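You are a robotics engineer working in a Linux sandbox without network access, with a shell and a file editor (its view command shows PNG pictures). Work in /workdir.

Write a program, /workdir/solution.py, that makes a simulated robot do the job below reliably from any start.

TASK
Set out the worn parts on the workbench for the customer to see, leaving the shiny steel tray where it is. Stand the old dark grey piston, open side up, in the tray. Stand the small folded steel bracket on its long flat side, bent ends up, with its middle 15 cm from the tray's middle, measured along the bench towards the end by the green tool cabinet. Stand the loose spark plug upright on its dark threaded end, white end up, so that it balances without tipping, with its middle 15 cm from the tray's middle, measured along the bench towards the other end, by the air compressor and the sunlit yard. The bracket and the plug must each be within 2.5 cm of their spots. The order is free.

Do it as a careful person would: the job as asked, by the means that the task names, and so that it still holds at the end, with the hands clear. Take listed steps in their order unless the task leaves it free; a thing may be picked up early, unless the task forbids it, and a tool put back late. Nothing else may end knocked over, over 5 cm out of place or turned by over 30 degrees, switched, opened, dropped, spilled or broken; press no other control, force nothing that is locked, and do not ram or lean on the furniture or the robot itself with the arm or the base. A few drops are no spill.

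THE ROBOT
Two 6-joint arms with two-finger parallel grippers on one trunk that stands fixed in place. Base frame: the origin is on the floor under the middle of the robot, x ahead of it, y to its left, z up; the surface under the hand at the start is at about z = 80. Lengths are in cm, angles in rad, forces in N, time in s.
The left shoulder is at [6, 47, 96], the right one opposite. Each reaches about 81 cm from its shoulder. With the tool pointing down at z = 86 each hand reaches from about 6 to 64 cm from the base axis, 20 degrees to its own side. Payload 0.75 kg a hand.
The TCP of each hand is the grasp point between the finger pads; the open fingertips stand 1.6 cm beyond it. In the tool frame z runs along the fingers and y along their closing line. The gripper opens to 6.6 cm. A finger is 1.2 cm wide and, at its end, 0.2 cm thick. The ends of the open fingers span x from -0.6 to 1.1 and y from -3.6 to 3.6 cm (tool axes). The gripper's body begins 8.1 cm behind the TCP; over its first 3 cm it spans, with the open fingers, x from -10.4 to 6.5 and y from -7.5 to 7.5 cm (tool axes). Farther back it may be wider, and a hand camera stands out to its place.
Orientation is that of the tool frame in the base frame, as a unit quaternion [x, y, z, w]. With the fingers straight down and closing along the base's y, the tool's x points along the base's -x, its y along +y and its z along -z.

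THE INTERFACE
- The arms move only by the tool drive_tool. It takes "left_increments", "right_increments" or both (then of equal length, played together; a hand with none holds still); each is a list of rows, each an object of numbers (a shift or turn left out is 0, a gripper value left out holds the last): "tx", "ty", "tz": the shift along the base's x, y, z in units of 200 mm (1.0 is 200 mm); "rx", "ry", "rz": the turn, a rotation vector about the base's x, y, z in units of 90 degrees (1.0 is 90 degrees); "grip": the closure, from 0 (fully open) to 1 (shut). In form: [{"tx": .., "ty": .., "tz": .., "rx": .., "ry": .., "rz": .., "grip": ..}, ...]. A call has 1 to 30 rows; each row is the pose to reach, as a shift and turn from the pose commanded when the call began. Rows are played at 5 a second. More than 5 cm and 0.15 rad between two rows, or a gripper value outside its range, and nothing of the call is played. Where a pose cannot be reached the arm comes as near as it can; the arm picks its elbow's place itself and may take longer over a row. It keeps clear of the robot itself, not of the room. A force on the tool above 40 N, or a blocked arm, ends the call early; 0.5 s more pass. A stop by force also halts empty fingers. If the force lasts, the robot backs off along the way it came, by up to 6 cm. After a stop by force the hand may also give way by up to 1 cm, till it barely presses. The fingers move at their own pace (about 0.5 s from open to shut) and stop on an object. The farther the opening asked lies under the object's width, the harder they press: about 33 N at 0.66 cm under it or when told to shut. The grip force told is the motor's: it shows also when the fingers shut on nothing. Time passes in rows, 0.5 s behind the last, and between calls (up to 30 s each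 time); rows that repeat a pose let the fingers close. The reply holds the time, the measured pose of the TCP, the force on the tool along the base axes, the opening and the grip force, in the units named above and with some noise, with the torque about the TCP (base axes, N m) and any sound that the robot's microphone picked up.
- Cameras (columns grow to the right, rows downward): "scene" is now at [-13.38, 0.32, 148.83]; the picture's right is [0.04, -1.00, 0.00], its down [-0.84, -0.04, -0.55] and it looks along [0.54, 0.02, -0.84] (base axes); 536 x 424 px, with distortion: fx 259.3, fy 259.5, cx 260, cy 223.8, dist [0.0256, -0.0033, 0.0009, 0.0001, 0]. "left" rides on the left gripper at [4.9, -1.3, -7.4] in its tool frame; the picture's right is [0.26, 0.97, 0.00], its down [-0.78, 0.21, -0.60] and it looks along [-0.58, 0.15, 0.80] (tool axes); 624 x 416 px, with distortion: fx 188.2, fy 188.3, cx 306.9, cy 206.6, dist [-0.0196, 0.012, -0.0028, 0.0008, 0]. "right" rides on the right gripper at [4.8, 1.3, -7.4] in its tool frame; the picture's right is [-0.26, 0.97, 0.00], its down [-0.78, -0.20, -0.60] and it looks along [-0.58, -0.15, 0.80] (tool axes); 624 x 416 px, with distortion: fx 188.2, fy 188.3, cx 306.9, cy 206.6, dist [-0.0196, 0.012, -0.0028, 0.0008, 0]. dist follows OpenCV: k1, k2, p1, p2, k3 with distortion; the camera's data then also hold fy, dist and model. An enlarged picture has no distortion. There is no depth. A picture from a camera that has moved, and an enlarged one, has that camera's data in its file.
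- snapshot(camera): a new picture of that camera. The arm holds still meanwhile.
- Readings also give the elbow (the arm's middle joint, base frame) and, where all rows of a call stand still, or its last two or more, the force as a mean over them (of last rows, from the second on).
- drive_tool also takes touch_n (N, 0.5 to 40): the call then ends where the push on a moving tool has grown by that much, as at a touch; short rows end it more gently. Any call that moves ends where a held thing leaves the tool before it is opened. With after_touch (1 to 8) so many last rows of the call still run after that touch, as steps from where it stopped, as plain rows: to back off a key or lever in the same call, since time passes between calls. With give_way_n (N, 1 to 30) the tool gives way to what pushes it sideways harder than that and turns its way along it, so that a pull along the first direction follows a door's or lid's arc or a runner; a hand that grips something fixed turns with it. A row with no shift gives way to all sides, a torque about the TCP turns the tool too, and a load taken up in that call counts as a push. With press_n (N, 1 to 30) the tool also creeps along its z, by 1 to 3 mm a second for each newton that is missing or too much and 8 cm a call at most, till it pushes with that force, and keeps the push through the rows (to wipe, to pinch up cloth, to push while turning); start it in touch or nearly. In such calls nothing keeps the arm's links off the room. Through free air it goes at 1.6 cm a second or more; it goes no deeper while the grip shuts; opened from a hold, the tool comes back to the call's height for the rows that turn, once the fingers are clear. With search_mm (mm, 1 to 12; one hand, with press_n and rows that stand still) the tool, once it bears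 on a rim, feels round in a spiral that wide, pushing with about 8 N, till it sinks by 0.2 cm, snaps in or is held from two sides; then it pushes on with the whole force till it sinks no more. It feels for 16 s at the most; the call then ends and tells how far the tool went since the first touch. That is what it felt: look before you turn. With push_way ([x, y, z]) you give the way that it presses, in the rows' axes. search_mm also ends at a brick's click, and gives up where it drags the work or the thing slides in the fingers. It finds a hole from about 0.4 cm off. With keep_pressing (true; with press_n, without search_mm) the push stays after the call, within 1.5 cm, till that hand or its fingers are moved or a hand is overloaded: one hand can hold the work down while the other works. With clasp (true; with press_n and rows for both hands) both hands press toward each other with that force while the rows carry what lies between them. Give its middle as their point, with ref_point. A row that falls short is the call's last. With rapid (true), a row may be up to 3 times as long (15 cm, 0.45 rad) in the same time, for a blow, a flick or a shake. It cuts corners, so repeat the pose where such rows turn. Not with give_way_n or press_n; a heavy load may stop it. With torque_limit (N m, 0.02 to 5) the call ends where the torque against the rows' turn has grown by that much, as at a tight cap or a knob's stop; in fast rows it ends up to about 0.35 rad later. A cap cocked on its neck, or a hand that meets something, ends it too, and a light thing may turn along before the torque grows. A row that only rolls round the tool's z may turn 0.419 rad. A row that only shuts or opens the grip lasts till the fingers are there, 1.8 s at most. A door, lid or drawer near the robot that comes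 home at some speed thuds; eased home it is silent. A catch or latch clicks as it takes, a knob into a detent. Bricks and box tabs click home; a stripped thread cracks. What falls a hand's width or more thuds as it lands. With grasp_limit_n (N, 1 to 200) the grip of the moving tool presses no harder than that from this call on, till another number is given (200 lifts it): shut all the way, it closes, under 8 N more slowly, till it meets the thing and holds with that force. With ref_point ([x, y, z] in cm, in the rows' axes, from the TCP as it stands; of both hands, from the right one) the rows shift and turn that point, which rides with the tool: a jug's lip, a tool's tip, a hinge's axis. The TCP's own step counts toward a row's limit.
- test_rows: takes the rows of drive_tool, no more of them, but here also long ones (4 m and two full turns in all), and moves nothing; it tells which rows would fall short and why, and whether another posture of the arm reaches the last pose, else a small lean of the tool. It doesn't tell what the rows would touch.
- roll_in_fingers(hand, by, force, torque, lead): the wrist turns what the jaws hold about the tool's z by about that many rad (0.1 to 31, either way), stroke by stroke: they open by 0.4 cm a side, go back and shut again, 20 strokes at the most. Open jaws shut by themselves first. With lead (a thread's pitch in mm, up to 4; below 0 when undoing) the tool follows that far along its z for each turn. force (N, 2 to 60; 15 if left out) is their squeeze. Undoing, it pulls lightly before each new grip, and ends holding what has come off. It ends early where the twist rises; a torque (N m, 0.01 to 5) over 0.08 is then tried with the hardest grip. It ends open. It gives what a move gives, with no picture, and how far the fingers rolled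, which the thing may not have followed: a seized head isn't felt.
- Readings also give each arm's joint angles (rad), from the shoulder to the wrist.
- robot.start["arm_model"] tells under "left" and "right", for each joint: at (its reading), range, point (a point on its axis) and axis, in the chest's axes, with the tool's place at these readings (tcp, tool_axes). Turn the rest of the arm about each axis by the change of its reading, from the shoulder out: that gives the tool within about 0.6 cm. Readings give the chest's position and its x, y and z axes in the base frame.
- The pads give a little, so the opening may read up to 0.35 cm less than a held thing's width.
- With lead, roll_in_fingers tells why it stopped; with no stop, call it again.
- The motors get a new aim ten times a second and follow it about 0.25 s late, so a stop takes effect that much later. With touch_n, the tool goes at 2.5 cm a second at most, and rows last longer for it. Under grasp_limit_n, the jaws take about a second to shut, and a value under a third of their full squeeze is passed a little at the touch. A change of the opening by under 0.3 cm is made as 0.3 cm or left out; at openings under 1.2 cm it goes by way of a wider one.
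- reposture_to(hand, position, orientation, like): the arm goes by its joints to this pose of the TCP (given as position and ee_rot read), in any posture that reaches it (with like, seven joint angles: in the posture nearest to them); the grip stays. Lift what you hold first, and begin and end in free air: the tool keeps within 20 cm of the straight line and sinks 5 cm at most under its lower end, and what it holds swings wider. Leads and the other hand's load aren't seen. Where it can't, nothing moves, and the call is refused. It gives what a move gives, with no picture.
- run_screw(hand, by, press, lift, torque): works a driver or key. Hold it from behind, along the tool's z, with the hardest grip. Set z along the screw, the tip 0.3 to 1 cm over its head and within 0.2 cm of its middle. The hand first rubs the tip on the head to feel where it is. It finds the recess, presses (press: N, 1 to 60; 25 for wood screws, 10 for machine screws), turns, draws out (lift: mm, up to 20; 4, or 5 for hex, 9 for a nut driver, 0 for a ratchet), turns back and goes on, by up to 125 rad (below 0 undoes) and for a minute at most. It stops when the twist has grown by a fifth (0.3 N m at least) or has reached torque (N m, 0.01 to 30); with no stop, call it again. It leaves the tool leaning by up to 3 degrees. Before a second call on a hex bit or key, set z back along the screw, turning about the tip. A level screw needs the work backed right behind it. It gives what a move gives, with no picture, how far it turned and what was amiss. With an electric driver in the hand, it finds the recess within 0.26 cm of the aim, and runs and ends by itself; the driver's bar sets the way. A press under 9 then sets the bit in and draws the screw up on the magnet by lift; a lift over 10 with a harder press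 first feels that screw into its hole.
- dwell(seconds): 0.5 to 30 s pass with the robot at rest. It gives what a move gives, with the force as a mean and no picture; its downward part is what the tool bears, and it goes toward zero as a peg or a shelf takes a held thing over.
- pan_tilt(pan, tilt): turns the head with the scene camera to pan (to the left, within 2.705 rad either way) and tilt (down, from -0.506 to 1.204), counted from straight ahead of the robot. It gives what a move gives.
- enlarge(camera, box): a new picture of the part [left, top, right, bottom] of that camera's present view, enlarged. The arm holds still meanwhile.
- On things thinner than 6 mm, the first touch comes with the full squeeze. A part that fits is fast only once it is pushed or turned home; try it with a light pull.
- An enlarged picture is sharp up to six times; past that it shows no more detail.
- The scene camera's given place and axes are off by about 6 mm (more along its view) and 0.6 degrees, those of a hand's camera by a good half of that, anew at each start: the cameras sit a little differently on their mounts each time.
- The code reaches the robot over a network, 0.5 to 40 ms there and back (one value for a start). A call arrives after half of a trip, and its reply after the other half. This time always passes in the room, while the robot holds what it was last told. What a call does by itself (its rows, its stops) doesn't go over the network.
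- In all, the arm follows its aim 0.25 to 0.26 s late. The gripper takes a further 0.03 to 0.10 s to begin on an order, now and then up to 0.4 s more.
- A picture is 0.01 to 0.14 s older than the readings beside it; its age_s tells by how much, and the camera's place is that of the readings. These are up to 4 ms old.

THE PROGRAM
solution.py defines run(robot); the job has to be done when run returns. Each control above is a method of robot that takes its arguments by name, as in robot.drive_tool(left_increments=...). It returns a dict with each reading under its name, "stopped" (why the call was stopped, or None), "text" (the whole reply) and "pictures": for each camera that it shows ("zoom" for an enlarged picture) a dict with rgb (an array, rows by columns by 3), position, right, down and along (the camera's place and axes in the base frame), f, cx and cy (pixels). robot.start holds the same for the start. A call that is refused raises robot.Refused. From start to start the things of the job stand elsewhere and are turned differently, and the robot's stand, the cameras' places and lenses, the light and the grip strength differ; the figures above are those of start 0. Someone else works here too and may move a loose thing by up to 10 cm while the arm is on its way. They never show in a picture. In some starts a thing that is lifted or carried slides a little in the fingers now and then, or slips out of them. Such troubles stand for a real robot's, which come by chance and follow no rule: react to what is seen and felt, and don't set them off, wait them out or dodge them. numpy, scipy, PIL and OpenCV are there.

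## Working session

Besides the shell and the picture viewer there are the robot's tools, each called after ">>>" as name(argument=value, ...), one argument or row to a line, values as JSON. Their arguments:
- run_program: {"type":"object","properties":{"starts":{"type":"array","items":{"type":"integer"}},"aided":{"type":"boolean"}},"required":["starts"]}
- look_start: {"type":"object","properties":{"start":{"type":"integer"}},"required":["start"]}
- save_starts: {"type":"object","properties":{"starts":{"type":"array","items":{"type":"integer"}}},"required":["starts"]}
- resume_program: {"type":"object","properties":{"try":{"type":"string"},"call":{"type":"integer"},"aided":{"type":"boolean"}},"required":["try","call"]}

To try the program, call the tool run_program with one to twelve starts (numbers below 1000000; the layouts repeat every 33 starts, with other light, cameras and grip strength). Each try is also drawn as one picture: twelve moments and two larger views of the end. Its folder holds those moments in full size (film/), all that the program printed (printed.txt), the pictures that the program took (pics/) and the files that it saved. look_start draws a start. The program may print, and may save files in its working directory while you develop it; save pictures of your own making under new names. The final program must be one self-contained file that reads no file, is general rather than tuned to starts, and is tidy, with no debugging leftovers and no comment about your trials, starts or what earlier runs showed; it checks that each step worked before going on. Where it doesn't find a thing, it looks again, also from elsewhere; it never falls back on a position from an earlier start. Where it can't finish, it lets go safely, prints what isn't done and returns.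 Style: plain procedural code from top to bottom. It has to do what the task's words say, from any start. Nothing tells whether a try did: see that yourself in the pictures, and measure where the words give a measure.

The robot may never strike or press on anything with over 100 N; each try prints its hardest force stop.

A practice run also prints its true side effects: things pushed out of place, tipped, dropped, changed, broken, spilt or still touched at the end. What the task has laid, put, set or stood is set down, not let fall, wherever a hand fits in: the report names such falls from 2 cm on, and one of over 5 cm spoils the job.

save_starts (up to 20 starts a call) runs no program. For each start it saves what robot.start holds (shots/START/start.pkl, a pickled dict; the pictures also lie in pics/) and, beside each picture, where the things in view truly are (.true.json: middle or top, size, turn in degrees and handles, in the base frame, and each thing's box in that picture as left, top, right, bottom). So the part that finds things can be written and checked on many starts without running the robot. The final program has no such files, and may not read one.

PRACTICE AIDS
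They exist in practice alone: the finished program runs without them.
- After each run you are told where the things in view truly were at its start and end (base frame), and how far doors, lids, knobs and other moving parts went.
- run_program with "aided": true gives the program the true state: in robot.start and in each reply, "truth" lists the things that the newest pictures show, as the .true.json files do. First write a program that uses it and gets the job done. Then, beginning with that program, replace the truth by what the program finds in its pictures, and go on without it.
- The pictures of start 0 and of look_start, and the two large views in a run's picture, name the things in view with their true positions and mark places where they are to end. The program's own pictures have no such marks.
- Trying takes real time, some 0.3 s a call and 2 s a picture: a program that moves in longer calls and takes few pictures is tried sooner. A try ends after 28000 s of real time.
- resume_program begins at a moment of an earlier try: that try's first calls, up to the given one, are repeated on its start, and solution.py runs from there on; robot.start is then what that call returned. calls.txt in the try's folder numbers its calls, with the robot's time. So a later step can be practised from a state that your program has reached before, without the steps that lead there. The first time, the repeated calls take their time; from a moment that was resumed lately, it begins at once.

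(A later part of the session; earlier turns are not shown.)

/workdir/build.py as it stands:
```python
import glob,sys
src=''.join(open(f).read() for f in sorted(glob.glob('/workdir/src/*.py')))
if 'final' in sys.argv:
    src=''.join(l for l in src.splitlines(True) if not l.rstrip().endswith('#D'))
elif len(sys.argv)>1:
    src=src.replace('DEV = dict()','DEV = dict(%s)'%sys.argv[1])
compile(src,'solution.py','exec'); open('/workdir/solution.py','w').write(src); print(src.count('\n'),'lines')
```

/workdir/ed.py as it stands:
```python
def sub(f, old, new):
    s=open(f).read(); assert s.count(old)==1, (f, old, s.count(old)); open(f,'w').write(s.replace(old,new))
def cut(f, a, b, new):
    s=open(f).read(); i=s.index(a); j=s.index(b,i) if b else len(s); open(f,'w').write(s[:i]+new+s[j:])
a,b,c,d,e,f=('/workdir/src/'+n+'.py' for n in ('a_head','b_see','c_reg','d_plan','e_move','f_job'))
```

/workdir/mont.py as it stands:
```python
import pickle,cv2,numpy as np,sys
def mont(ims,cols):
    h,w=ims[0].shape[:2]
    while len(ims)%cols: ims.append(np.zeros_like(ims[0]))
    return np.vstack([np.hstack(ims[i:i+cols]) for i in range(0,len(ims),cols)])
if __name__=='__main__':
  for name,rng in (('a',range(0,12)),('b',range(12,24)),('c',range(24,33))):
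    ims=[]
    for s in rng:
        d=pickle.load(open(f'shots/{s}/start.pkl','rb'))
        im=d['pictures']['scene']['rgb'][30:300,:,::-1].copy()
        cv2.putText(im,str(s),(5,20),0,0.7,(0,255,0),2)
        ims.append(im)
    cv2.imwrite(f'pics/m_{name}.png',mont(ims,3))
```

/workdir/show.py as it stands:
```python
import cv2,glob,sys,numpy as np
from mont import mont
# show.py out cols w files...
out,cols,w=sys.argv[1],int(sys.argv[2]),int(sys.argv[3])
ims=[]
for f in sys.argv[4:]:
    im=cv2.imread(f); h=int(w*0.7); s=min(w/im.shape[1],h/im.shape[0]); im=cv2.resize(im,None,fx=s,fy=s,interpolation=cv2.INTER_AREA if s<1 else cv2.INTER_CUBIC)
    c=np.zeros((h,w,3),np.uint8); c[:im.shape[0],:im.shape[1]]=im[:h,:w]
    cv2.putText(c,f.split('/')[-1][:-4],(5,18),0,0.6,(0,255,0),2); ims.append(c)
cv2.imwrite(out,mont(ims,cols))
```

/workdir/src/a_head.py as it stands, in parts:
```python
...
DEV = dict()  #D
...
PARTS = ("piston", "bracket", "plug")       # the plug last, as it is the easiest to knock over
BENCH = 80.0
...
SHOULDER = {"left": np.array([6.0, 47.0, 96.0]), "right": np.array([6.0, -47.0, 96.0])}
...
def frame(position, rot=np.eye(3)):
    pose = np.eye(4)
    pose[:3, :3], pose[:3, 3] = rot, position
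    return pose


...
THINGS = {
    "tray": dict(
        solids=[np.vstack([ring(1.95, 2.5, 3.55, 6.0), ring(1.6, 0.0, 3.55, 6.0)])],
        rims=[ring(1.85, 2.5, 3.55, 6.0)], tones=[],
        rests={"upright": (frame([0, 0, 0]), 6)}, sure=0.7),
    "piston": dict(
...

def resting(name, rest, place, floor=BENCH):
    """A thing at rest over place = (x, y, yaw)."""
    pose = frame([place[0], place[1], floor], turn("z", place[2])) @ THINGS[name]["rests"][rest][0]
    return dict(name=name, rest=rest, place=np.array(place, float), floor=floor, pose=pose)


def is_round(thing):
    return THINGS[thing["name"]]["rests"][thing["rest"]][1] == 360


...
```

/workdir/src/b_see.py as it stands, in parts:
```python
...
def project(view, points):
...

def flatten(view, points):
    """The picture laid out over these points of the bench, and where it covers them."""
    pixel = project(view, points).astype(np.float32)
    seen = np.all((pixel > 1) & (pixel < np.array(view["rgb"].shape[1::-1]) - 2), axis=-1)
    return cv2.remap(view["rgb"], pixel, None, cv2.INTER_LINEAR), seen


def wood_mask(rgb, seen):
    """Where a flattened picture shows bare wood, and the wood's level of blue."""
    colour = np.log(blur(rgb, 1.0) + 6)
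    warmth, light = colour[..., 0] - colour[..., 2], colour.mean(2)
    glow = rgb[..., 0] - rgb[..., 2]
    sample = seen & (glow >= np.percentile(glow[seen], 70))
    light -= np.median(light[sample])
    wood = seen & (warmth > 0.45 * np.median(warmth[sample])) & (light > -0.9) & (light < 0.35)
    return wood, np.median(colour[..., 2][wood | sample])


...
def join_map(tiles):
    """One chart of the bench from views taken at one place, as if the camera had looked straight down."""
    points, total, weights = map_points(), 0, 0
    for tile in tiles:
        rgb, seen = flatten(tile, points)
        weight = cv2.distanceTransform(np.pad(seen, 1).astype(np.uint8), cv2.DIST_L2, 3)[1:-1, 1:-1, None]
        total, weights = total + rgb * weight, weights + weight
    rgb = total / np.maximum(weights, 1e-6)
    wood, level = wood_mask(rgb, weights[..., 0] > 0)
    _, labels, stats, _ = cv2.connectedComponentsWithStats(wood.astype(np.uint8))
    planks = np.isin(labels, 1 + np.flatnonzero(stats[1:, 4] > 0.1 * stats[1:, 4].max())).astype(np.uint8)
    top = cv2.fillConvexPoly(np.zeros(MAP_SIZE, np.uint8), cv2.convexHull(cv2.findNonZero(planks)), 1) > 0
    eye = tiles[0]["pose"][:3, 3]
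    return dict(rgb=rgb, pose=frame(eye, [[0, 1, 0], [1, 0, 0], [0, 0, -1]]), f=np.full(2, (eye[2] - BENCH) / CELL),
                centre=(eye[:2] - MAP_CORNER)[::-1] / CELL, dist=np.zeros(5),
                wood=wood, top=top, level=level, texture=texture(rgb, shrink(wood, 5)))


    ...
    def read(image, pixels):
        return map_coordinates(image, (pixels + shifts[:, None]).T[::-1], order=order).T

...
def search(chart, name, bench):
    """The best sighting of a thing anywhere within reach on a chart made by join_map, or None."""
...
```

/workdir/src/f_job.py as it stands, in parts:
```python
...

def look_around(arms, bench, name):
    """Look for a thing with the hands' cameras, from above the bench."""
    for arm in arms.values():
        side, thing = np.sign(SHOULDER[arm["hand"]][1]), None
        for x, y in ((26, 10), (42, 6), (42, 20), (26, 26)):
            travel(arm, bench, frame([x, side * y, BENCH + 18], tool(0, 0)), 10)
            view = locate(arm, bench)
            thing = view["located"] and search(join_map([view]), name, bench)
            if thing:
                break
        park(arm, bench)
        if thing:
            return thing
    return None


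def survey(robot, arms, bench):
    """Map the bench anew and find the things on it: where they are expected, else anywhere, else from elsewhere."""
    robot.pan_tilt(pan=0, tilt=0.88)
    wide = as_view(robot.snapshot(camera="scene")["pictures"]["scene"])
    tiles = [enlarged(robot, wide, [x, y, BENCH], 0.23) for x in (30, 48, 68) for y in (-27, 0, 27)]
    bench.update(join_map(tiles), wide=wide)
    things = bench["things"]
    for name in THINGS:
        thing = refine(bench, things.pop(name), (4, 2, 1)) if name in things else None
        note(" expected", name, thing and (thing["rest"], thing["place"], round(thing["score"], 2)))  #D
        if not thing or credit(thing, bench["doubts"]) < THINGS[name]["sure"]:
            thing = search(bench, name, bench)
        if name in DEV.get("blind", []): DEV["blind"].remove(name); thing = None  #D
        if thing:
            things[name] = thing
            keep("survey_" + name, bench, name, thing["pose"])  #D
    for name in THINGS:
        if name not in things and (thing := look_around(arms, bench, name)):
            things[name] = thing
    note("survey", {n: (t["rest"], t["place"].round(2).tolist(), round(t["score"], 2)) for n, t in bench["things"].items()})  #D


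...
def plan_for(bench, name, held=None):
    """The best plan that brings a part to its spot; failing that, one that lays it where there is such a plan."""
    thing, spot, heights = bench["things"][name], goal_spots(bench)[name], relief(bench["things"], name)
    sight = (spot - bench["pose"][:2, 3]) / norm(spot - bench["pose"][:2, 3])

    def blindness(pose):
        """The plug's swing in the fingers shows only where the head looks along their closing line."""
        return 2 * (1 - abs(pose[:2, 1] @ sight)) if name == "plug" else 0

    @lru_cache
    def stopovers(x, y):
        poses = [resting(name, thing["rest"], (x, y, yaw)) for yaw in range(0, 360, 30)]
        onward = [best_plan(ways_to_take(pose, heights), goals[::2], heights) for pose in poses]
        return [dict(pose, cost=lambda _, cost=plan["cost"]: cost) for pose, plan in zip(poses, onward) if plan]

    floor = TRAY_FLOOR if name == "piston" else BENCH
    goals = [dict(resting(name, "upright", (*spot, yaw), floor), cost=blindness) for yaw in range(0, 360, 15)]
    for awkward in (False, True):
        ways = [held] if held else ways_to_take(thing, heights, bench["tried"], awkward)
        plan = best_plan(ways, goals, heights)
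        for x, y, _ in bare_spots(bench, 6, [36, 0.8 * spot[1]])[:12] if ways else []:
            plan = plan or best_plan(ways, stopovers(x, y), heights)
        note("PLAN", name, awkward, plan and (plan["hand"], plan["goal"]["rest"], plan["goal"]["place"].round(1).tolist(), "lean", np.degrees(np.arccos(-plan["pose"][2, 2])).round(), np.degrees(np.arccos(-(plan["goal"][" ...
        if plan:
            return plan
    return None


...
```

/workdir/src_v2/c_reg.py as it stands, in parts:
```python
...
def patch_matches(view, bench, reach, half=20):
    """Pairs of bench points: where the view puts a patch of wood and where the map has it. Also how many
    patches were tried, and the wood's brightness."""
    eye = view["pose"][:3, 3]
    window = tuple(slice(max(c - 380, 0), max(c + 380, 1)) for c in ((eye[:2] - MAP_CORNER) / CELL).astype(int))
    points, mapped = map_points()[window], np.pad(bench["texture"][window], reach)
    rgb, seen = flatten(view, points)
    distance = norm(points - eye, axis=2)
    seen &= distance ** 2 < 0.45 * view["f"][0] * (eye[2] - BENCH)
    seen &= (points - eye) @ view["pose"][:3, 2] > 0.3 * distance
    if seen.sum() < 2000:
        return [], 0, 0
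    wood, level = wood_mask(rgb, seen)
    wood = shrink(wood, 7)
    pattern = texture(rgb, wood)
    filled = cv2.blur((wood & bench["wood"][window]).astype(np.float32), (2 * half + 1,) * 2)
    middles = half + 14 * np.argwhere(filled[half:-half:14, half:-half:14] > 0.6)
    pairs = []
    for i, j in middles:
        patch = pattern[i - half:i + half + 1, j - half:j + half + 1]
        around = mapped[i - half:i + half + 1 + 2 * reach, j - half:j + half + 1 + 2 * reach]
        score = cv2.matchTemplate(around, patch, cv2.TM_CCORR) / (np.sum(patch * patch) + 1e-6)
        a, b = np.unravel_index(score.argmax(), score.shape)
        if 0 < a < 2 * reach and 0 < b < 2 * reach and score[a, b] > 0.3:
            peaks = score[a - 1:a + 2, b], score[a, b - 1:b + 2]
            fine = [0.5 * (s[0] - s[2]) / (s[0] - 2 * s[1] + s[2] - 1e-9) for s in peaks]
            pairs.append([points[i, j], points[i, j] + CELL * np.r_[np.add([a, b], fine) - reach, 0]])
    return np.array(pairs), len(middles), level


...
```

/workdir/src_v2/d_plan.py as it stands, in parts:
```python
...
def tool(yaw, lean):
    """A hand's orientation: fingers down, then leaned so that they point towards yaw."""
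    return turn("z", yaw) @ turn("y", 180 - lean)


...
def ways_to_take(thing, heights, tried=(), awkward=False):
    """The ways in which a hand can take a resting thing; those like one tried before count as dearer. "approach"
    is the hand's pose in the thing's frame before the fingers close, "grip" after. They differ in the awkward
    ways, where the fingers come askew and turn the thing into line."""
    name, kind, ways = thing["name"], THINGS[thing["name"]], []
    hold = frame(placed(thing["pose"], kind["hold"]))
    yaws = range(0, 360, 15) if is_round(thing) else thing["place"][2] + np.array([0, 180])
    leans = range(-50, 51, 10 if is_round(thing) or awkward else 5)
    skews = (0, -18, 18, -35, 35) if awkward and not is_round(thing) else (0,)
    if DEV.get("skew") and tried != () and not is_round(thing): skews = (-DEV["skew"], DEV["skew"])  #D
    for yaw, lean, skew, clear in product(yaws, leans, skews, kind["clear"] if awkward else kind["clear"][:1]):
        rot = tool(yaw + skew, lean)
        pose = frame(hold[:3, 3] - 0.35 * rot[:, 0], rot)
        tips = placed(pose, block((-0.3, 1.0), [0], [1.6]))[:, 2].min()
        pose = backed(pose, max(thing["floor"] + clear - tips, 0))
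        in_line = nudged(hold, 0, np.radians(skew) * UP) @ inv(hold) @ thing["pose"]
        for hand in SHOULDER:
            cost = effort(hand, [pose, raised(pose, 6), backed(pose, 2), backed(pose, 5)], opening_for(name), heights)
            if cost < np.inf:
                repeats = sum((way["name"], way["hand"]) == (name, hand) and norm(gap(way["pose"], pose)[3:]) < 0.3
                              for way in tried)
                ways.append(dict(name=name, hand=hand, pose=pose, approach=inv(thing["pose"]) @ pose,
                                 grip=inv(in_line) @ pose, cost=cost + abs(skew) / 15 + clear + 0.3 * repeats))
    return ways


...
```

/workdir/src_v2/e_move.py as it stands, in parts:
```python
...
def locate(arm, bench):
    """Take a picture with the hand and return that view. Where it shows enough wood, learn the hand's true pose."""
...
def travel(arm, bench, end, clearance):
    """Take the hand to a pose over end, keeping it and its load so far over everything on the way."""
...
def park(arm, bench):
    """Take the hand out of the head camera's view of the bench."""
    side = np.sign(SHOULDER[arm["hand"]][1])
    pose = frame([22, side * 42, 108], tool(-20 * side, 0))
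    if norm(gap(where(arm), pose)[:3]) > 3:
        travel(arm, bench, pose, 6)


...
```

```bash
cd /workdir && cat lg.sh; grep -E "SETBACK|survey|PLAN|seen|at pick" runs/013_start67/log.txt | cut -c1-220 | head -90
```

```text
#!/bin/bash
# lg.sh run [pattern]: compact log
sed 's/np.float64//g' /workdir/runs/$1/log.txt | grep -v "   drive\|   off\|settle 0\| expected [a-z]* [(N]" | cut -c7-${2:-200}
  126 survey {'tray': ('up', [54.27, 3.22, 0.73], (0.88)), 'piston': ('lying', [48.05, 34.61, 135.25], (0.72)), 'bracket': ('up', [36.29, 9.09, 90.37], (0.72)), 'plug': ('lying', [40.45, 31.58, 56.26], (0.58))}
  126 PLAN piston False ('left', 'up', [54.3, 3.2, 0.0], 'lean', (40.0), (50.0), (4.47))
  129   seen piston [-0.64 -5.49 44.75] 0.23
  129 SETBACK the piston is not as expected
  163 survey {'tray': ('up', [54.26, 3.23, 0.81], (0.88)), 'piston': ('up', [30.43, 6.87, 0.0], (0.72)), 'bracket': ('up', [36.31, 9.15, 91.67], (0.77)), 'plug': ('lying', [40.81, -12.42, 0.47], (0.69))}
  164 PLAN piston False ('left', 'up', [54.3, 3.2, 330.0], 'lean', (30.0), (30.0), (1.73))
  166   seen piston [ 0.01 -0.02  0.  ] 0.78
  168   seen piston [ 0.01 -0.02  0.  ] 0.78
  168   at pick [-0.1   0.08 -0.06 -0.09  0.12  0.56]
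  177 survey {'tray': ('up', [54.27, 3.22, 0.73], (0.88)), 'piston': ('up', [54.21, 3.17, 330.0], (0.75)), 'bracket': ('up', [36.26, 9.15, 90.6], (0.8)), 'plug': ('lying', [40.81, -12.42, 0.47], (0.69))}
  177 PLAN bracket False ('left', 'up', [54.1, 18.2, 150.0], 'lean', (5.0), (5.0), (2.73))
  179   seen bracket [0.08 0.32 4.77] 0.32
  179 SETBACK the bracket is not as expected
  182 survey {'tray': ('up', [54.27, 3.22, 0.71], (0.88)), 'piston': ('up', [54.2, 3.17, 330.0], (0.74)), 'bracket': ('up', [36.25, 9.15, 90.73], (0.8)), 'plug': ('lying', [40.81, -12.43, 0.48], (0.69))}
  183 PLAN bracket False ('left', 'up', [54.0, 18.2, 105.0], 'lean', (15.0), (15.0), (2.78))
  185   seen bracket [-0.21  0.24 -3.71] 0.55
  186   seen bracket [ 0.01 -0.22  2.92] 0.41
  186   at pick [ 0.09 -0.01  0.07 -0.1   0.23 -0.19]
  186 SETBACK the fingers did not close on the bracket
  203 survey {'tray': ('up', [54.27, 3.22, 0.8], (0.88)), 'piston': ('up', [54.21, 3.17, 330.0], (0.74)), 'bracket': ('up', [38.42, 10.51, 144.78], (0.78)), 'plug': ('lying', [40.81, -12.42, 0.46], (0.69))}
  204 PLAN bracket False ('left', 'up', [54.1, 18.2, 180.0], 'lean', (10.0), (10.0), (2.74))
  206   seen bracket [-0.1  -0.03 -3.1 ] 0.56
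  207   seen bracket [ 0.23  0.38 13.09] 0.47
  207   at pick [ 0.02 -0.04  0.15  0.38  0.47 -0.03]
  207 SETBACK the fingers did not close on the bracket
  211 survey {'tray': ('up', [54.27, 3.22, 0.72], (0.88)), 'piston': ('up', [54.2, 3.17, 330.0], (0.74)), 'bracket': ('up', [40.29, 10.42, 124.01], (0.77)), 'plug': ('lying', [40.81, -12.42, 0.46], (0.69))}
  212 PLAN plug False ('right', 'up', [54.5, -11.8, 90.0], 'lean', (30.0), (60.0), (4.12))
  214   seen plug [ 0.01 -0.02  0.16] 0.65
  216   seen plug [ 0.    0.01 -0.04] 0.68
  216   at pick [ 0.13 -0.02  0.01 -0.39  0.6  -0.35]
  241   seen plug [0.03 0.05 0.  ] 0.57
  244 survey {'tray': ('up', [54.27, 3.21, 0.8], (0.88)), 'piston': ('up', [54.21, 3.17, 330.0], (0.74)), 'bracket': ('up', [40.29, 10.41, 124.06], (0.78)), 'plug': ('up', [54.56, -11.69, 90.0], (0.56))}
  245 PLAN bracket False ('left', 'up', [54.1, 18.2, 165.0], 'lean', (10.0), (10.0), (2.72))
  247   seen bracket [-0.1   0.11  1.28] 0.41
  248   seen bracket [0.22 0.23 9.59] 0.46
  248   at pick [ 0.01 -0.11  0.04 -0.41 -0.22 -0.3 ]
  248 SETBACK the fingers did not close on the bracket
  252 survey {'tray': ('up', [54.27, 3.21, 0.81], (0.88)), 'piston': ('up', [54.21, 3.17, 330.0], (0.75)), 'bracket': ('up', [38.52, 9.36, 79.32], (0.8)), 'plug': ('up', [54.56, -11.69, 90.0], (0.56))}
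  253 PLAN bracket False ('left', 'up', [54.1, 18.2, 90.0], 'lean', (20.0), (20.0), (2.89))
  255   seen bracket [-0.05  0.1  -0.14] 0.83
  257   seen bracket [-0.03 -0.08  0.47] 0.85
  257   at pick [ 0.1  -0.01  0.02  0.3  -0.23  0.26]
  257 SETBACK the fingers did not close on the bracket
  260 survey {'tray': ('up', [54.27, 3.22, 0.75], (0.88)), 'piston': ('up', [54.21, 3.17, 330.0], (0.75)), 'bracket': ('up', [40.57, 9.65, 134.19], (0.78)), 'plug': ('up', [54.56, -11.69, 90.0], (0.56))}
  261 PLAN bracket False ('left', 'up', [54.1, 18.2, 120.0], 'lean', (10.0), (10.0), (2.7))
  263   seen bracket [-0.04 -0.03 -1.41] 0.6
  265   seen bracket [-0.17 -0.11 -3.17] 0.46
  265   at pick [ 0.02  0.07 -0.11 -0.32  0.05 -0.03]
  265 SETBACK the fingers did not close on the bracket
  283 survey {'tray': ('up', [54.27, 3.22, 0.76], (0.88)), 'piston': ('up', [54.21, 3.17, 330.0], (0.74)), 'bracket': ('up', [44.37, 11.6, 180.46], (0.68)), 'plug': ('up', [54.56, -11.69, 90.0], (0.55))}
  283 PLAN bracket False ('left', 'up', [54.1, 18.2, 180.0], 'lean', (10.0), (10.0), (2.81))
  285   seen bracket [-0.32  0.04  2.45] 0.61
  286   seen bracket [0.03 0.25 5.57] 0.39
  287   at pick [ 0.09 -0.05  0.16  0.44  0.1   0.06]
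  287 SETBACK the fingers did not close on the bracket
  290 survey {'tray': ('up', [54.27, 3.22, 0.72], (0.88)), 'piston': ('up', [54.2, 3.17, 330.0], (0.75)), 'bracket': ('up', [45.83, 12.17, 155.31], (0.75)), 'plug': ('up', [54.56, -11.69, 90.0], (0.55))}
  291 PLAN bracket False ('left', 'up', [54.1, 18.2, 195.0], 'lean', (25.0), (25.0), (2.88))
  292   seen bracket [-0.07  0.04  0.82] 0.56
  294   seen bracket [ 0.05  0.48 12.36] 0.29
  294 SETBACK the bracket is not as expected
  298 survey {'tray': ('up', [54.27, 3.22, 0.72], (0.88)), 'piston': ('up', [54.21, 3.17, 330.0], (0.75)), 'bracket': ('up', [45.83, 12.17, 155.3], (0.75)), 'plug': ('up', [54.56, -11.69, 90.0], (0.55))}
  298 PLAN bracket False ('left', 'up', [54.0, 18.2, 195.0], 'lean', (20.0), (20.0), (2.96))
  300   seen bracket [ 0.06 -0.03 -0.05] 0.81
  302   seen bracket [-0.02 -0.02 -0.17] 0.82
  302   at pick [-0.02 -0.05  0.11 -0.32 -0.24 -0.06]
  302 SETBACK the fingers did not close on the bracket
  306 survey {'tray': ('up', [54.46, 3.05, -0.17], (0.89)), 'piston': ('up', [54.28, 3.13, 330.0], (0.74)), 'bracket': ('up', [44.63, 10.27, 98.67], (0.78)), 'plug': ('up', [54.56, -11.69, 90.0], (0.55))}
  306 PLAN bracket False ('left', 'up', [54.2, 18.1, 90.0], 'lean', (20.0), (20.0), (2.87))
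  308   seen bracket [-0.11  0.14 -0.11] 0.78
  310   seen bracket [ 0.   -0.1  -0.38] 0.82
  310   at pick [-0.08  0.05 -0.03 -0.06  0.11 -0.06]
  310 SETBACK the fingers did not close on the bracket
  328 survey {'tray': ('up', [55.71, 3.05, -8.03], (0.88)), 'piston': ('up', [55.05, 3.2, 330.0], (0.74)), 'bracket': ('up', [46.81, 11.21, 154.02], (0.74)), 'plug': ('up', [54.56, -11.69, 90.0], (0.55))}
  328 PLAN bracket False ('left', 'up', [55.5, 18.1, 135.0], 'lean', (10.0), (10.0), (3.01))
  330   seen bracket [-0.12 -0.02 -1.03] 0.67
  331   seen bracket [-0.02 -0.11 -2.29] 0.56
  331   at pick [-0.03 -0.11 -0.02 -0.35 -0.57  0.07]
  331 SETBACK the fingers did not close on the bracket
  348 survey {'tray': ('up', [55.71, 3.05, -8.04], (0.88)), 'piston': ('up', [55.05, 3.2, 330.0], (0.73)), 'bracket': ('up', [49.89, 14.38, 202.44], (0.63)), 'plug': ('up', [54.56, -11.69, 90.0], (0.55))}
  349 PLAN bracket False ('left', 'up', [55.5, 18.1, 165.0], 'lean', (10.0), (10.0), (3.27))
  351   seen bracket [-0.38 -0.09  0.43] 0.7
  352   seen bracket [-0.26  0.42 12.65] 0.34
  352 SETBACK the bracket is not as expected
  369 survey {'tray': ('up', [55.71, 3.05, -8.04], (0.88)), 'piston': ('up', [55.05, 3.2, 330.0], (0.73)), 'bracket': ('up', [49.89, 14.38, 202.4], (0.62)), 'plug': ('up', [54.56, -11.69, 90.0], (0.55))}
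  370 PLAN bracket False ('left', 'up', [55.5, 18.1, 180.0], 'lean', (15.0), (15.0), (3.34))
  372   seen bracket [-0.34 -0.14 -0.67] 0.68
  373   seen bracket [ 0.13 -0.06  0.53] 0.59
  373   at pick [ 0.05 -0.08 -0.06 -0.54 -0.42  0.16]
  373 SETBACK the fingers did not close on the bracket
  391 survey {'tray': ('up', [55.71, 3.05, -8.02], (0.88)), 'piston': ('up', [55.05, 3.2, 330.0], (0.74)), 'bracket': ('up', [48.6, 16.69, 257.18], (0.72)), 'plug': ('up', [54.56, -11.69, 90.0], (0.56))}
```

```bash
cd /workdir && grep -n "did not close" -B14 runs/013_start66/log.txt | cut -c1-200 | head -34; head -60 runs/013_start66/log.txt | grep -E "search|locate|travel" | cut -c1-260
```

```text
234-  196   settle 2 [-0.06  0.05 -0.08  0.06 -0.04 -0.42]
235-  197   locate (102, 130) change [-0.01 -0.05 -0.12 -0.21  0.12 -0.02]
236-  197   seen bracket [-0.01  0.18 -1.8 ] 0.51
237-  197    drive l 1 [-0.06 -0.13 -1.13  0.45 -0.18 -2.15] -> [28.91 15.27 83.2 ] w 3.59 F [-5.8, 6.4, 3.8]   []
238-  197   settle 1 [-0.08  0.01  0.05 -0.32 -0.22 -0.37]
239-  197    drive l 1 [-0.32 -0.33 -0.6   0.    0.    0.  ] -> [28.73 14.88 82.73] w 3.59 F [-3.5, 5.4, 3.4]   []
240-  197    drive l 1 [-0.14  0.06 -0.13  0.    0.    0.  ] -> [28.7  14.78 82.61] w 3.59 F [-0.3, 0.8, 5.1]   []
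241-  197   settle 2 [-0.11  0.16 -0.01  0.02  0.24 -0.04]
242-  197    drive l 1 [-0.11  0.16 -0.51  0.    0.    0.  ] -> [28.69 14.77 82.25] w 3.59 F [4.0, -2.4, 6.1]   []
243-  197    drive l 1 [-0.1   0.17 -0.15  0.    0.    0.  ] -> [28.51 14.99 82.03] w 3.59 F [6.5, -4.3, 7.4]   []
244-  197   settle 2 [ 0.08 -0.05  0.07  0.07  0.39 -0.06]
245-  197    drive l 1 [0.  0.  0.4 0.  0.  0. ] -> [28.5  14.99 82.02] w 3.59 F [4.3, -3.5, 1.6]   []
246-  197   at pick [ 0.09 -0.05  0.08  0.12  0.29 -0.06]
247-  197    drive l 5 [0. 0. 0. 0. 0. 0.] -> [28.48 14.93 82.3 ] w 0.3 F [-0.3, -0.4, 4.6]   []
248:  197 SETBACK the fingers did not close on the bracket
--
282-  203    drive l 1 [ 0.83  0.14 -0.77  1.95 -0.9   1.97] -> [26.56 14.19 84.39] w 3.59 F [-5.9, 12.6, 0.9]   []
283-  203   settle 2 [-0.03  0.05  0.   -0.05  0.   -0.02]
284-  204   locate (145, 181) change [ 0.    0.06 -0.15  0.23  0.61  0.1 ]
285-  205   seen bracket [ 0.04 -0.03 -2.29] 0.38
286-  205    drive l 1 [ 0.48  0.09 -1.01 -0.33 -0.55 -2.38] -> [27.18 14.04 83.56] w 3.59 F [0.0, -4.1, 6.8]   []
287-  205    drive l 1 [-0.13  0.34 -0.32  0.    0.    0.  ] -> [27.19 14.31 83.24] w 3.59 F [1.0, -3.9, 5.6]   []
288-  205   settle 2 [-0.14  0.07  0.    0.46  0.43 -0.37]
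289-  205    drive l 1 [ 0.28  0.08 -0.65  0.    0.    0.  ] -> [27.46 14.42 82.65] w 3.59 F [0.4, -4.4, 7.1]   []
290-  205   settle 1 [ 0.01 -0.03 -0.06  0.46  0.43 -0.37]
291-  205    drive l 1 [ 0.01 -0.03 -0.56  0.    0.    0.  ] -> [27.51 14.45 82.1 ] w 3.59 F [1.0, -4.0, 6.2]   []
292-  205   settle 1 [-0.04 -0.06 -0.01  0.48  0.43 -0.48]
293-  205    drive l 1 [0.  0.  0.4 0.  0.  0. ] -> [27.47 14.47 82.02] w 3.59 F [1.0, -1.9, 0.6]   []
294-  205   at pick [-0.   -0.08  0.07  0.35  0.29 -0.39]
295-  205    drive l 5 [0. 0. 0. 0. 0. 0.] -> [27.48 14.47 82.26] w 0.3 F [-0.2, -0.5, 3.6]   []
296:  205 SETBACK the fingers did not close on the bracket
--
332-  210   settle 3 [-0.03  0.08 -0.04 -0.16  0.15  0.18]
333-  212   locate (128, 137) change [ 0.03 -0.15 -0.1   0.07  0.08  0.06]
    0  travel left 20 [ 28.54   5.4  104.24] [ 22.  42. 108.] min x 21.99
    0  travel right 15 [ 30.97 -17.22 105.58] [ 22. -42. 108.] min x 22.0
    8 search tray [('u', [52.4, -11.5, -0.0], (0.86)), ('u', [52.4, -11.5, -0.0], (0.86)), ('u', [50.1, -11.5, 0.0], (0.52)), ('u', [50.1, -11.5, 0.0], (0.52)), ('u', [50.1, -9.0, 90.8], (0.37)), ('u', [50.1, -9.0, 90.8], (0.37)), ('u', [50.2, -14.0, 90.5], (0
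   20 search piston [('u', [39.5, 2.0, 0.0], (0.69)), ('l', [38.9, 1.9, 185.4], (0.62)), ('l', [38.9, 1.8, -2.4], (0.54)), ('u', [65.8, 42.9, 0.0], (0.46)), ('u', [63.2, 42.0, 0.0], (0.42)), ('l', [69.6, 40.9, 112.5], (0.42)), ('l', [69.8, 41.3, 292.4], (0.42)
   36 search bracket [('u', [28.6, 11.5, 90.4], (0.81)), ('u', [28.6, 11.5, 90.4], (0.81)), ('u', [28.6, 11.3, 270.0], (0.7)), ('u', [49.8, -14.7, 271.5], (0.49)), ('u', [56.2, -6.9, 85.9], (0.48)), ('u', [56.2, -6.9, 85.9], (0.48)), ('u', [55.4, -15.0, 251.9]
   56 search plug [('l', [37.4, -17.0, 0.6], (0.68)), ('l', [37.5, -17.0, 0.6], (0.68)), ('l', [71.0, 41.7, 4.8], (0.48)), ('l', [73.5, 43.9, 10.5], (0.47)), ('l', [73.5, 43.9, 10.5], (0.47)), ('l', [68.2, 40.1, 355.9], (0.43)), ('l', [56.3, -16.1, 251.1], (0.
   56  travel left 18 [ 21.96  42.   108.02] [26. 10. 98.] min x 21.96
   58   locate (607, 676) change [ 0.03  0.75  0.59 -3.59  0.9  -1.98]
   81 search piston [('l', [44.5, 32.3, 136.9], (0.69)), ('l', [69.4, -13.8, 67.4], (0.69)), ('l', [62.2, -10.9, 66.8], (0.68)), ('l', [63.9, -11.6, 67.0], (0.68)), ('u', [39.4, 1.9, 0.0], (0.63)), ('l', [40.1, 26.5, 304.5], (0.66)), ('l', [48.6, 31.9, 302.4],
   81  travel left 18 [26.17 10.85 98.49] [ 22.  42. 108.] min x 22.0
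   81  travel left 19 [ 21.96  42.12 108.24] [26. 10. 98.] min x 21.96
   83   locate (595, 647) change [ 0.01 -0.05 -0.09  0.12  0.38 -0.07]
  104 search bracket [('u', [28.6, 11.4, 90.2], (0.79)), ('u', [28.6, 11.4, 90.2], (0.79)), ('u', [28.6, 11.4, 270.0], (0.77)), ('u', [28.6, 11.4, 270.0], (0.77)), ('u', [54.4, -17.0, 323.2], (0.48)), ('u', [54.4, -17.0, 323.2], (0.48)), ('u', [54.4, -17.0, 32
  104  travel left 19 [26.07 10.04 97.77] [ 22.  42. 108.] min x 22.0
```

```bash
cd /workdir && ls runs/013_start66/pics/*left.png | head -6; python show.py /tmp/v.png 2 624 $(ls runs/013_start66/pics/*left.png | sed -n 2,3p)
```

```text
runs/013_start66/pics/000_left.png
runs/013_start66/pics/025_left.png
runs/013_start66/pics/034_left.png
runs/013_start66/pics/043_left.png
runs/013_start66/pics/056_left.png
runs/013_start66/pics/141_left.png
```

View /tmp/v.png

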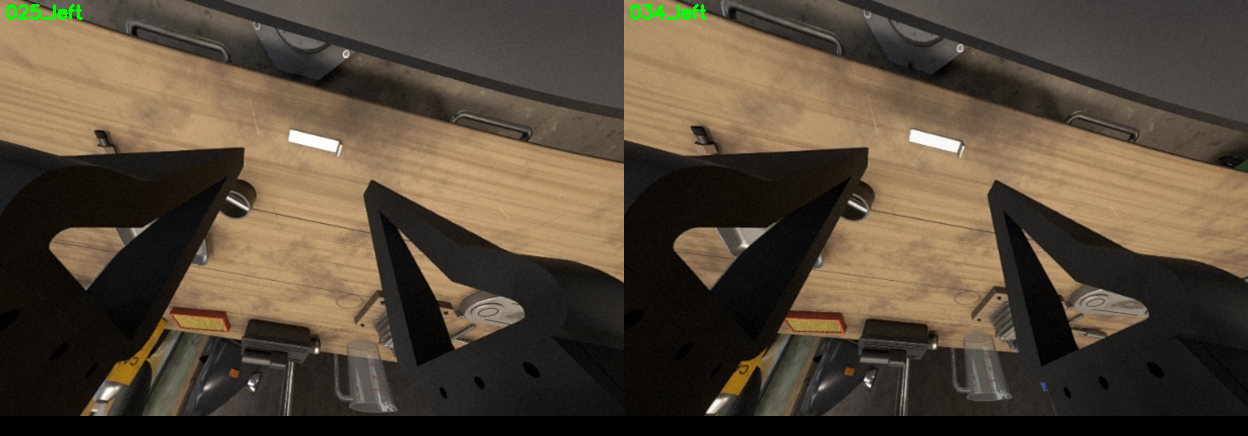

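```bash
cd /workdir && cat > /tmp/e.py <<'EOF'
exec(open('/workdir/ed.py').read())
cut(b,'def flatten(','def wood_mask(','''def flatten(view, points):
    """The picture laid out over these points of the bench, and where it shows them in enough detail."""
    pixel, rays = project(view, points).astype(np.float32), points - view["pose"][:3, 3]
    distance = norm(rays, axis=2)
    seen = np.all((pixel > 1) & (pixel < np.array(view["rgb"].shape[1::-1]) - 2), axis=-1)
    seen &= (distance ** 2 < -0.45 * view["f"][0] * rays[..., 2]) & (rays @ view["pose"][:3, 2] > 0.3 * distance)
    return cv2.remap(view["rgb"], pixel, None, cv2.INTER_LINEAR), seen


''') if 'def flatten(' in open(b).read() else print('flatten elsewhere')
EOF
grep -n "def flatten\|def join_map\|def patch_matches" src/*.py; python /tmp/e.py
cat > /tmp/e.py <<'EOF'
exec(open('/workdir/ed.py').read())
sub(c,'''    distance = norm(points - eye, axis=2)
    seen &= distance ** 2 < 0.45 * view["f"][0] * (eye[2] - BENCH)
    seen &= (points - eye) @ view["pose"][:3, 2] > 0.3 * distance
''','')
sub(b,'''    rgb = total / np.maximum(weights, 1e-6)
    wood, level = wood_mask(rgb, weights[..., 0] > 0)
''','''    rgb, seen = total / np.maximum(weights, 1e-6), weights[..., 0] > 0
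    wood, level = wood_mask(rgb, seen)
    rgb[~seen] = np.median(rgb[wood], axis=0)
''')
cut(f,'def look_around(','def survey(','''def look_around(arms, bench, name):
    """Look for a thing from above the bench, in the part of a hand camera's view that the fingers leave free."""
    for arm in arms.values():
        side, thing = np.sign(SHOULDER[arm["hand"]][1]), None
        for x, lean in ((30, 0), (36, 12), (44, 20), (55, 25)):
            travel(arm, bench, frame([x, side * 18, BENCH + 26], tool(0, lean)), 10)
            view = locate(arm, bench)
            thing = view["located"] and search(join_map([dict(view, rgb=view["rgb"][:140])]), name, bench)
            if thing:
                break
        park(arm, bench)
        if thing:
            return thing
    return None


''')
sub(d,'''    skews = (0, -18, 18, -35, 35) if awkward and not is_round(thing) else (0,)
    if DEV.get("skew") and tried != () and not is_round(thing): skews = (-DEV["skew"], DEV["skew"])  #D
''','''    skews = (0, -18, 18, -35, 35) if awkward and (name, thing["rest"]) == ("plug", "lying") else (0,)
    if DEV.get("skew") and tried != () and (name, thing["rest"]) == ("plug", "lying"): skews = (-DEV["skew"], DEV["skew"])  #D
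''')
sub(d,'''They differ in the awkward
    ways, where the fingers come askew and turn the thing into line."""''','''The awkward ways add shallow
    grips, and for the plug fingers that come askew and turn it into line."""''')
sub(d,'np.degrees(np.arccos(-plan["pose"][2, 2])).round(), np.degrees(np.arccos(-(plan["goal"]["pose"] @ plan["grip"])[2, 2])).round()','XX') if 0 else 0
sub(f,'np.degrees(np.arccos(-plan["pose"][2, 2])).round(), np.degrees(np.arccos(-(plan["goal"]["pose"] @ plan["grip"])[2, 2])).round()','np.degrees(np.arccos(-0.99999 * plan["pose"][2, 2])).round(), np.degrees(np.arccos(-0.99999 * (plan["goal"]["pose"] @ plan["grip"])[2, 2])).round()')
sub(d,'for yaw, lean, skew, clear in product(yaws, leans, skews, kind["clear"] if awkward else kind["clear"][:1]):','for yaw, lean, skew, clear in product(yaws, leans, skews, kind["clear"][-1:] if DEV.get("shallow") and tried != () else kind["clear"] if awkward else kind["clear"][:1]):  #X') if 0 else 0
sub(a,'\n\ndef resting(','\nif DEV.get("shallow"):  #D\n    for t in PARTS: THINGS[t]["clear"] = THINGS[t]["clear"][-1:]  #D\n\n\ndef resting(')
EOF
python /tmp/e.py && python build.py 'blind=["bracket","piston","plug"], shallow=1' && grep -n -B4 -A3 "shallow" src/a_head.py
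```

```text
src/b_see.py:33:def flatten(view, points):
src/b_see.py:64:def join_map(tiles):
src/c_reg.py:5:def patch_matches(view, bench, reach, half=20):
1016 lines
128-        rests={"lying": (frame([-3.3, 0, 0.8], turn("y", 90)), 6), "upright": (frame([0, 0, 0]), 360)},
129-        hold=(0, 0, 4.6), width=1.1, clear=(0.1,), sure=0.5),
130-}
131-
132:if DEV.get("shallow"):  #D
133-    for t in PARTS: THINGS[t]["clear"] = THINGS[t]["clear"][-1:]  #D
134-
135-
```

>>> run_program(
  starts=[69,70,71],
)

```text
start 69: the program ran to its end; ended at 368 s after 292 calls; force stops 0; side effects: none; picture: runs/014_start69/film.png
truly, at the start (base frame, cm): old piston middle [31.0, 0.9, 81.8], turned -86.0 degrees; bolt dish top [60.5, 4.0, 80.4], turned -90.0 degrees; steel bracket middle [29.3, 17.5, 81.0], turned -90.0 degrees; workbench top [73.0, 22.5, 80.0], turned -90.0 degrees; old spark plug middle [36.4, -8.0, 80.8], turned -90.0 degrees; right bench drawer middle [38.9, -2.5, 67.0], slid to 0.0 (shut 0.0, open 34.0); parts tray middle [60.5, 4.0, 81.2], turned -90.0 degrees; spark plug middle [65.0, 52.0, 91.2], turned -90.0 degrees
truly, at the end (base frame, cm): old piston middle [60.5, 3.8, 82.2], turned -96.0 degrees; bolt dish top [60.5, 4.0, 80.4], turned -90.0 degrees; steel bracket middle [60.5, 19.1, 81.0], turned -30.0 degrees; workbench top [73.0, 22.5, 80.0], turned -90.0 degrees; old spark plug middle [60.2, -11.3, 83.3], turned 43.0 degrees
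truly, parts that move: right bench drawer slides from 0 (shut) to 340 (open) mm: 0 at the start, 0 to 0 on the way, 0 at the end; left bench drawer slides from 0 (shut) to 340 (open) mm: 0 at the start, 0 to 0 on the way, 0 at the end
the fingers did not close on the piston
All three parts stand on their spots.

start 70: the program ran to its end; ended at 347 s after 257 calls; force stops 0; side effects: none; picture: runs/014_start70/film.png
truly, at the start (base frame, cm): old piston middle [45.3, 5.0, 81.8], turned 85.0 degrees; bolt dish top [57.2, -10.8, 80.4], turned -90.0 degrees; steel bracket middle [36.8, 11.3, 81.0], turned -90.0 degrees; workbench top [73.0, 17.5, 80.0], turned -90.0 degrees; old spark plug middle [36.4, -13.0, 80.8], turned -90.0 degrees; parts tray middle [57.2, -10.8, 81.2], turned -90.0 degrees; right bench drawer middle [38.9, -7.5, 67.0], slid to 0.0 (shut 0.0, open 34.0)
truly, at the end (base frame, cm): old piston middle [57.4, -10.2, 82.2], turned 62.0 degrees; bolt dish top [57.2, -10.8, 80.4], turned -90.0 degrees; steel bracket middle [57.1, 4.0, 81.0], turned -60.0 degrees; workbench top [73.0, 17.5, 80.0], turned -90.0 degrees; old spark plug middle [56.9, -25.6, 83.3], turned 44.0 degrees; left bench drawer middle [38.9, 45.5, 67.0], slid to 0.0 (shut 0.0, open 34.0)
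truly, parts that move: right bench drawer slides from 0 (shut) to 340 (open) mm: 0 at the start, 0 to 0 on the way, 0 at the end; left bench drawer slides from 0 (shut) to 340 (open) mm: 0 at the start, 0 to 0 on the way, 0 at the end
the bracket is not as expected
All three parts stand on their spots.

start 71: the program ran to its end; ended at 376 s after 278 calls; force stops 0; side effects: none; picture: runs/014_start71/film.png
truly, at the start (base frame, cm): old piston middle [26.0, -14.8, 81.8], turned 105.0 degrees; bolt dish top [50.2, -6.7, 80.4], turned -90.0 degrees; steel bracket middle [40.5, 17.2, 81.0], turned -90.0 degrees; workbench top [73.0, 12.5, 80.0], turned -90.0 degrees; old spark plug middle [36.4, -18.0, 80.8], turned -90.0 degrees; parts tray middle [50.2, -6.7, 81.2], turned -90.0 degrees; right bench drawer middle [38.9, -12.5, 67.0], slid to 0.0 (shut 0.0, open 34.0); left bench drawer middle [38.9, 40.5, 67.0], slid to 0.0 (shut 0.0, open 34.0)
truly, at the end (base frame, cm): old piston middle [49.9, -6.5, 82.2], turned 42.0 degrees; bolt dish top [50.2, -6.7, 80.4], turned -90.0 degrees; steel bracket middle [49.8, 8.4, 81.0], turned -60.0 degrees; workbench top [73.0, 12.5, 80.0], turned -90.0 degrees; old spark plug middle [50.0, -21.7, 83.3], turned 62.0 degrees
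truly, parts that move: right bench drawer slides from 0 (shut) to 340 (open) mm: 0 at the start, 0 to 0 on the way, 0 at the end; left bench drawer slides from 0 (shut) to 340 (open) mm: 0 at the start, 0 to 0 on the way, 0 at the end
the fingers did not close on the piston
the piston is not as expected
All three parts stand on their spots.
```

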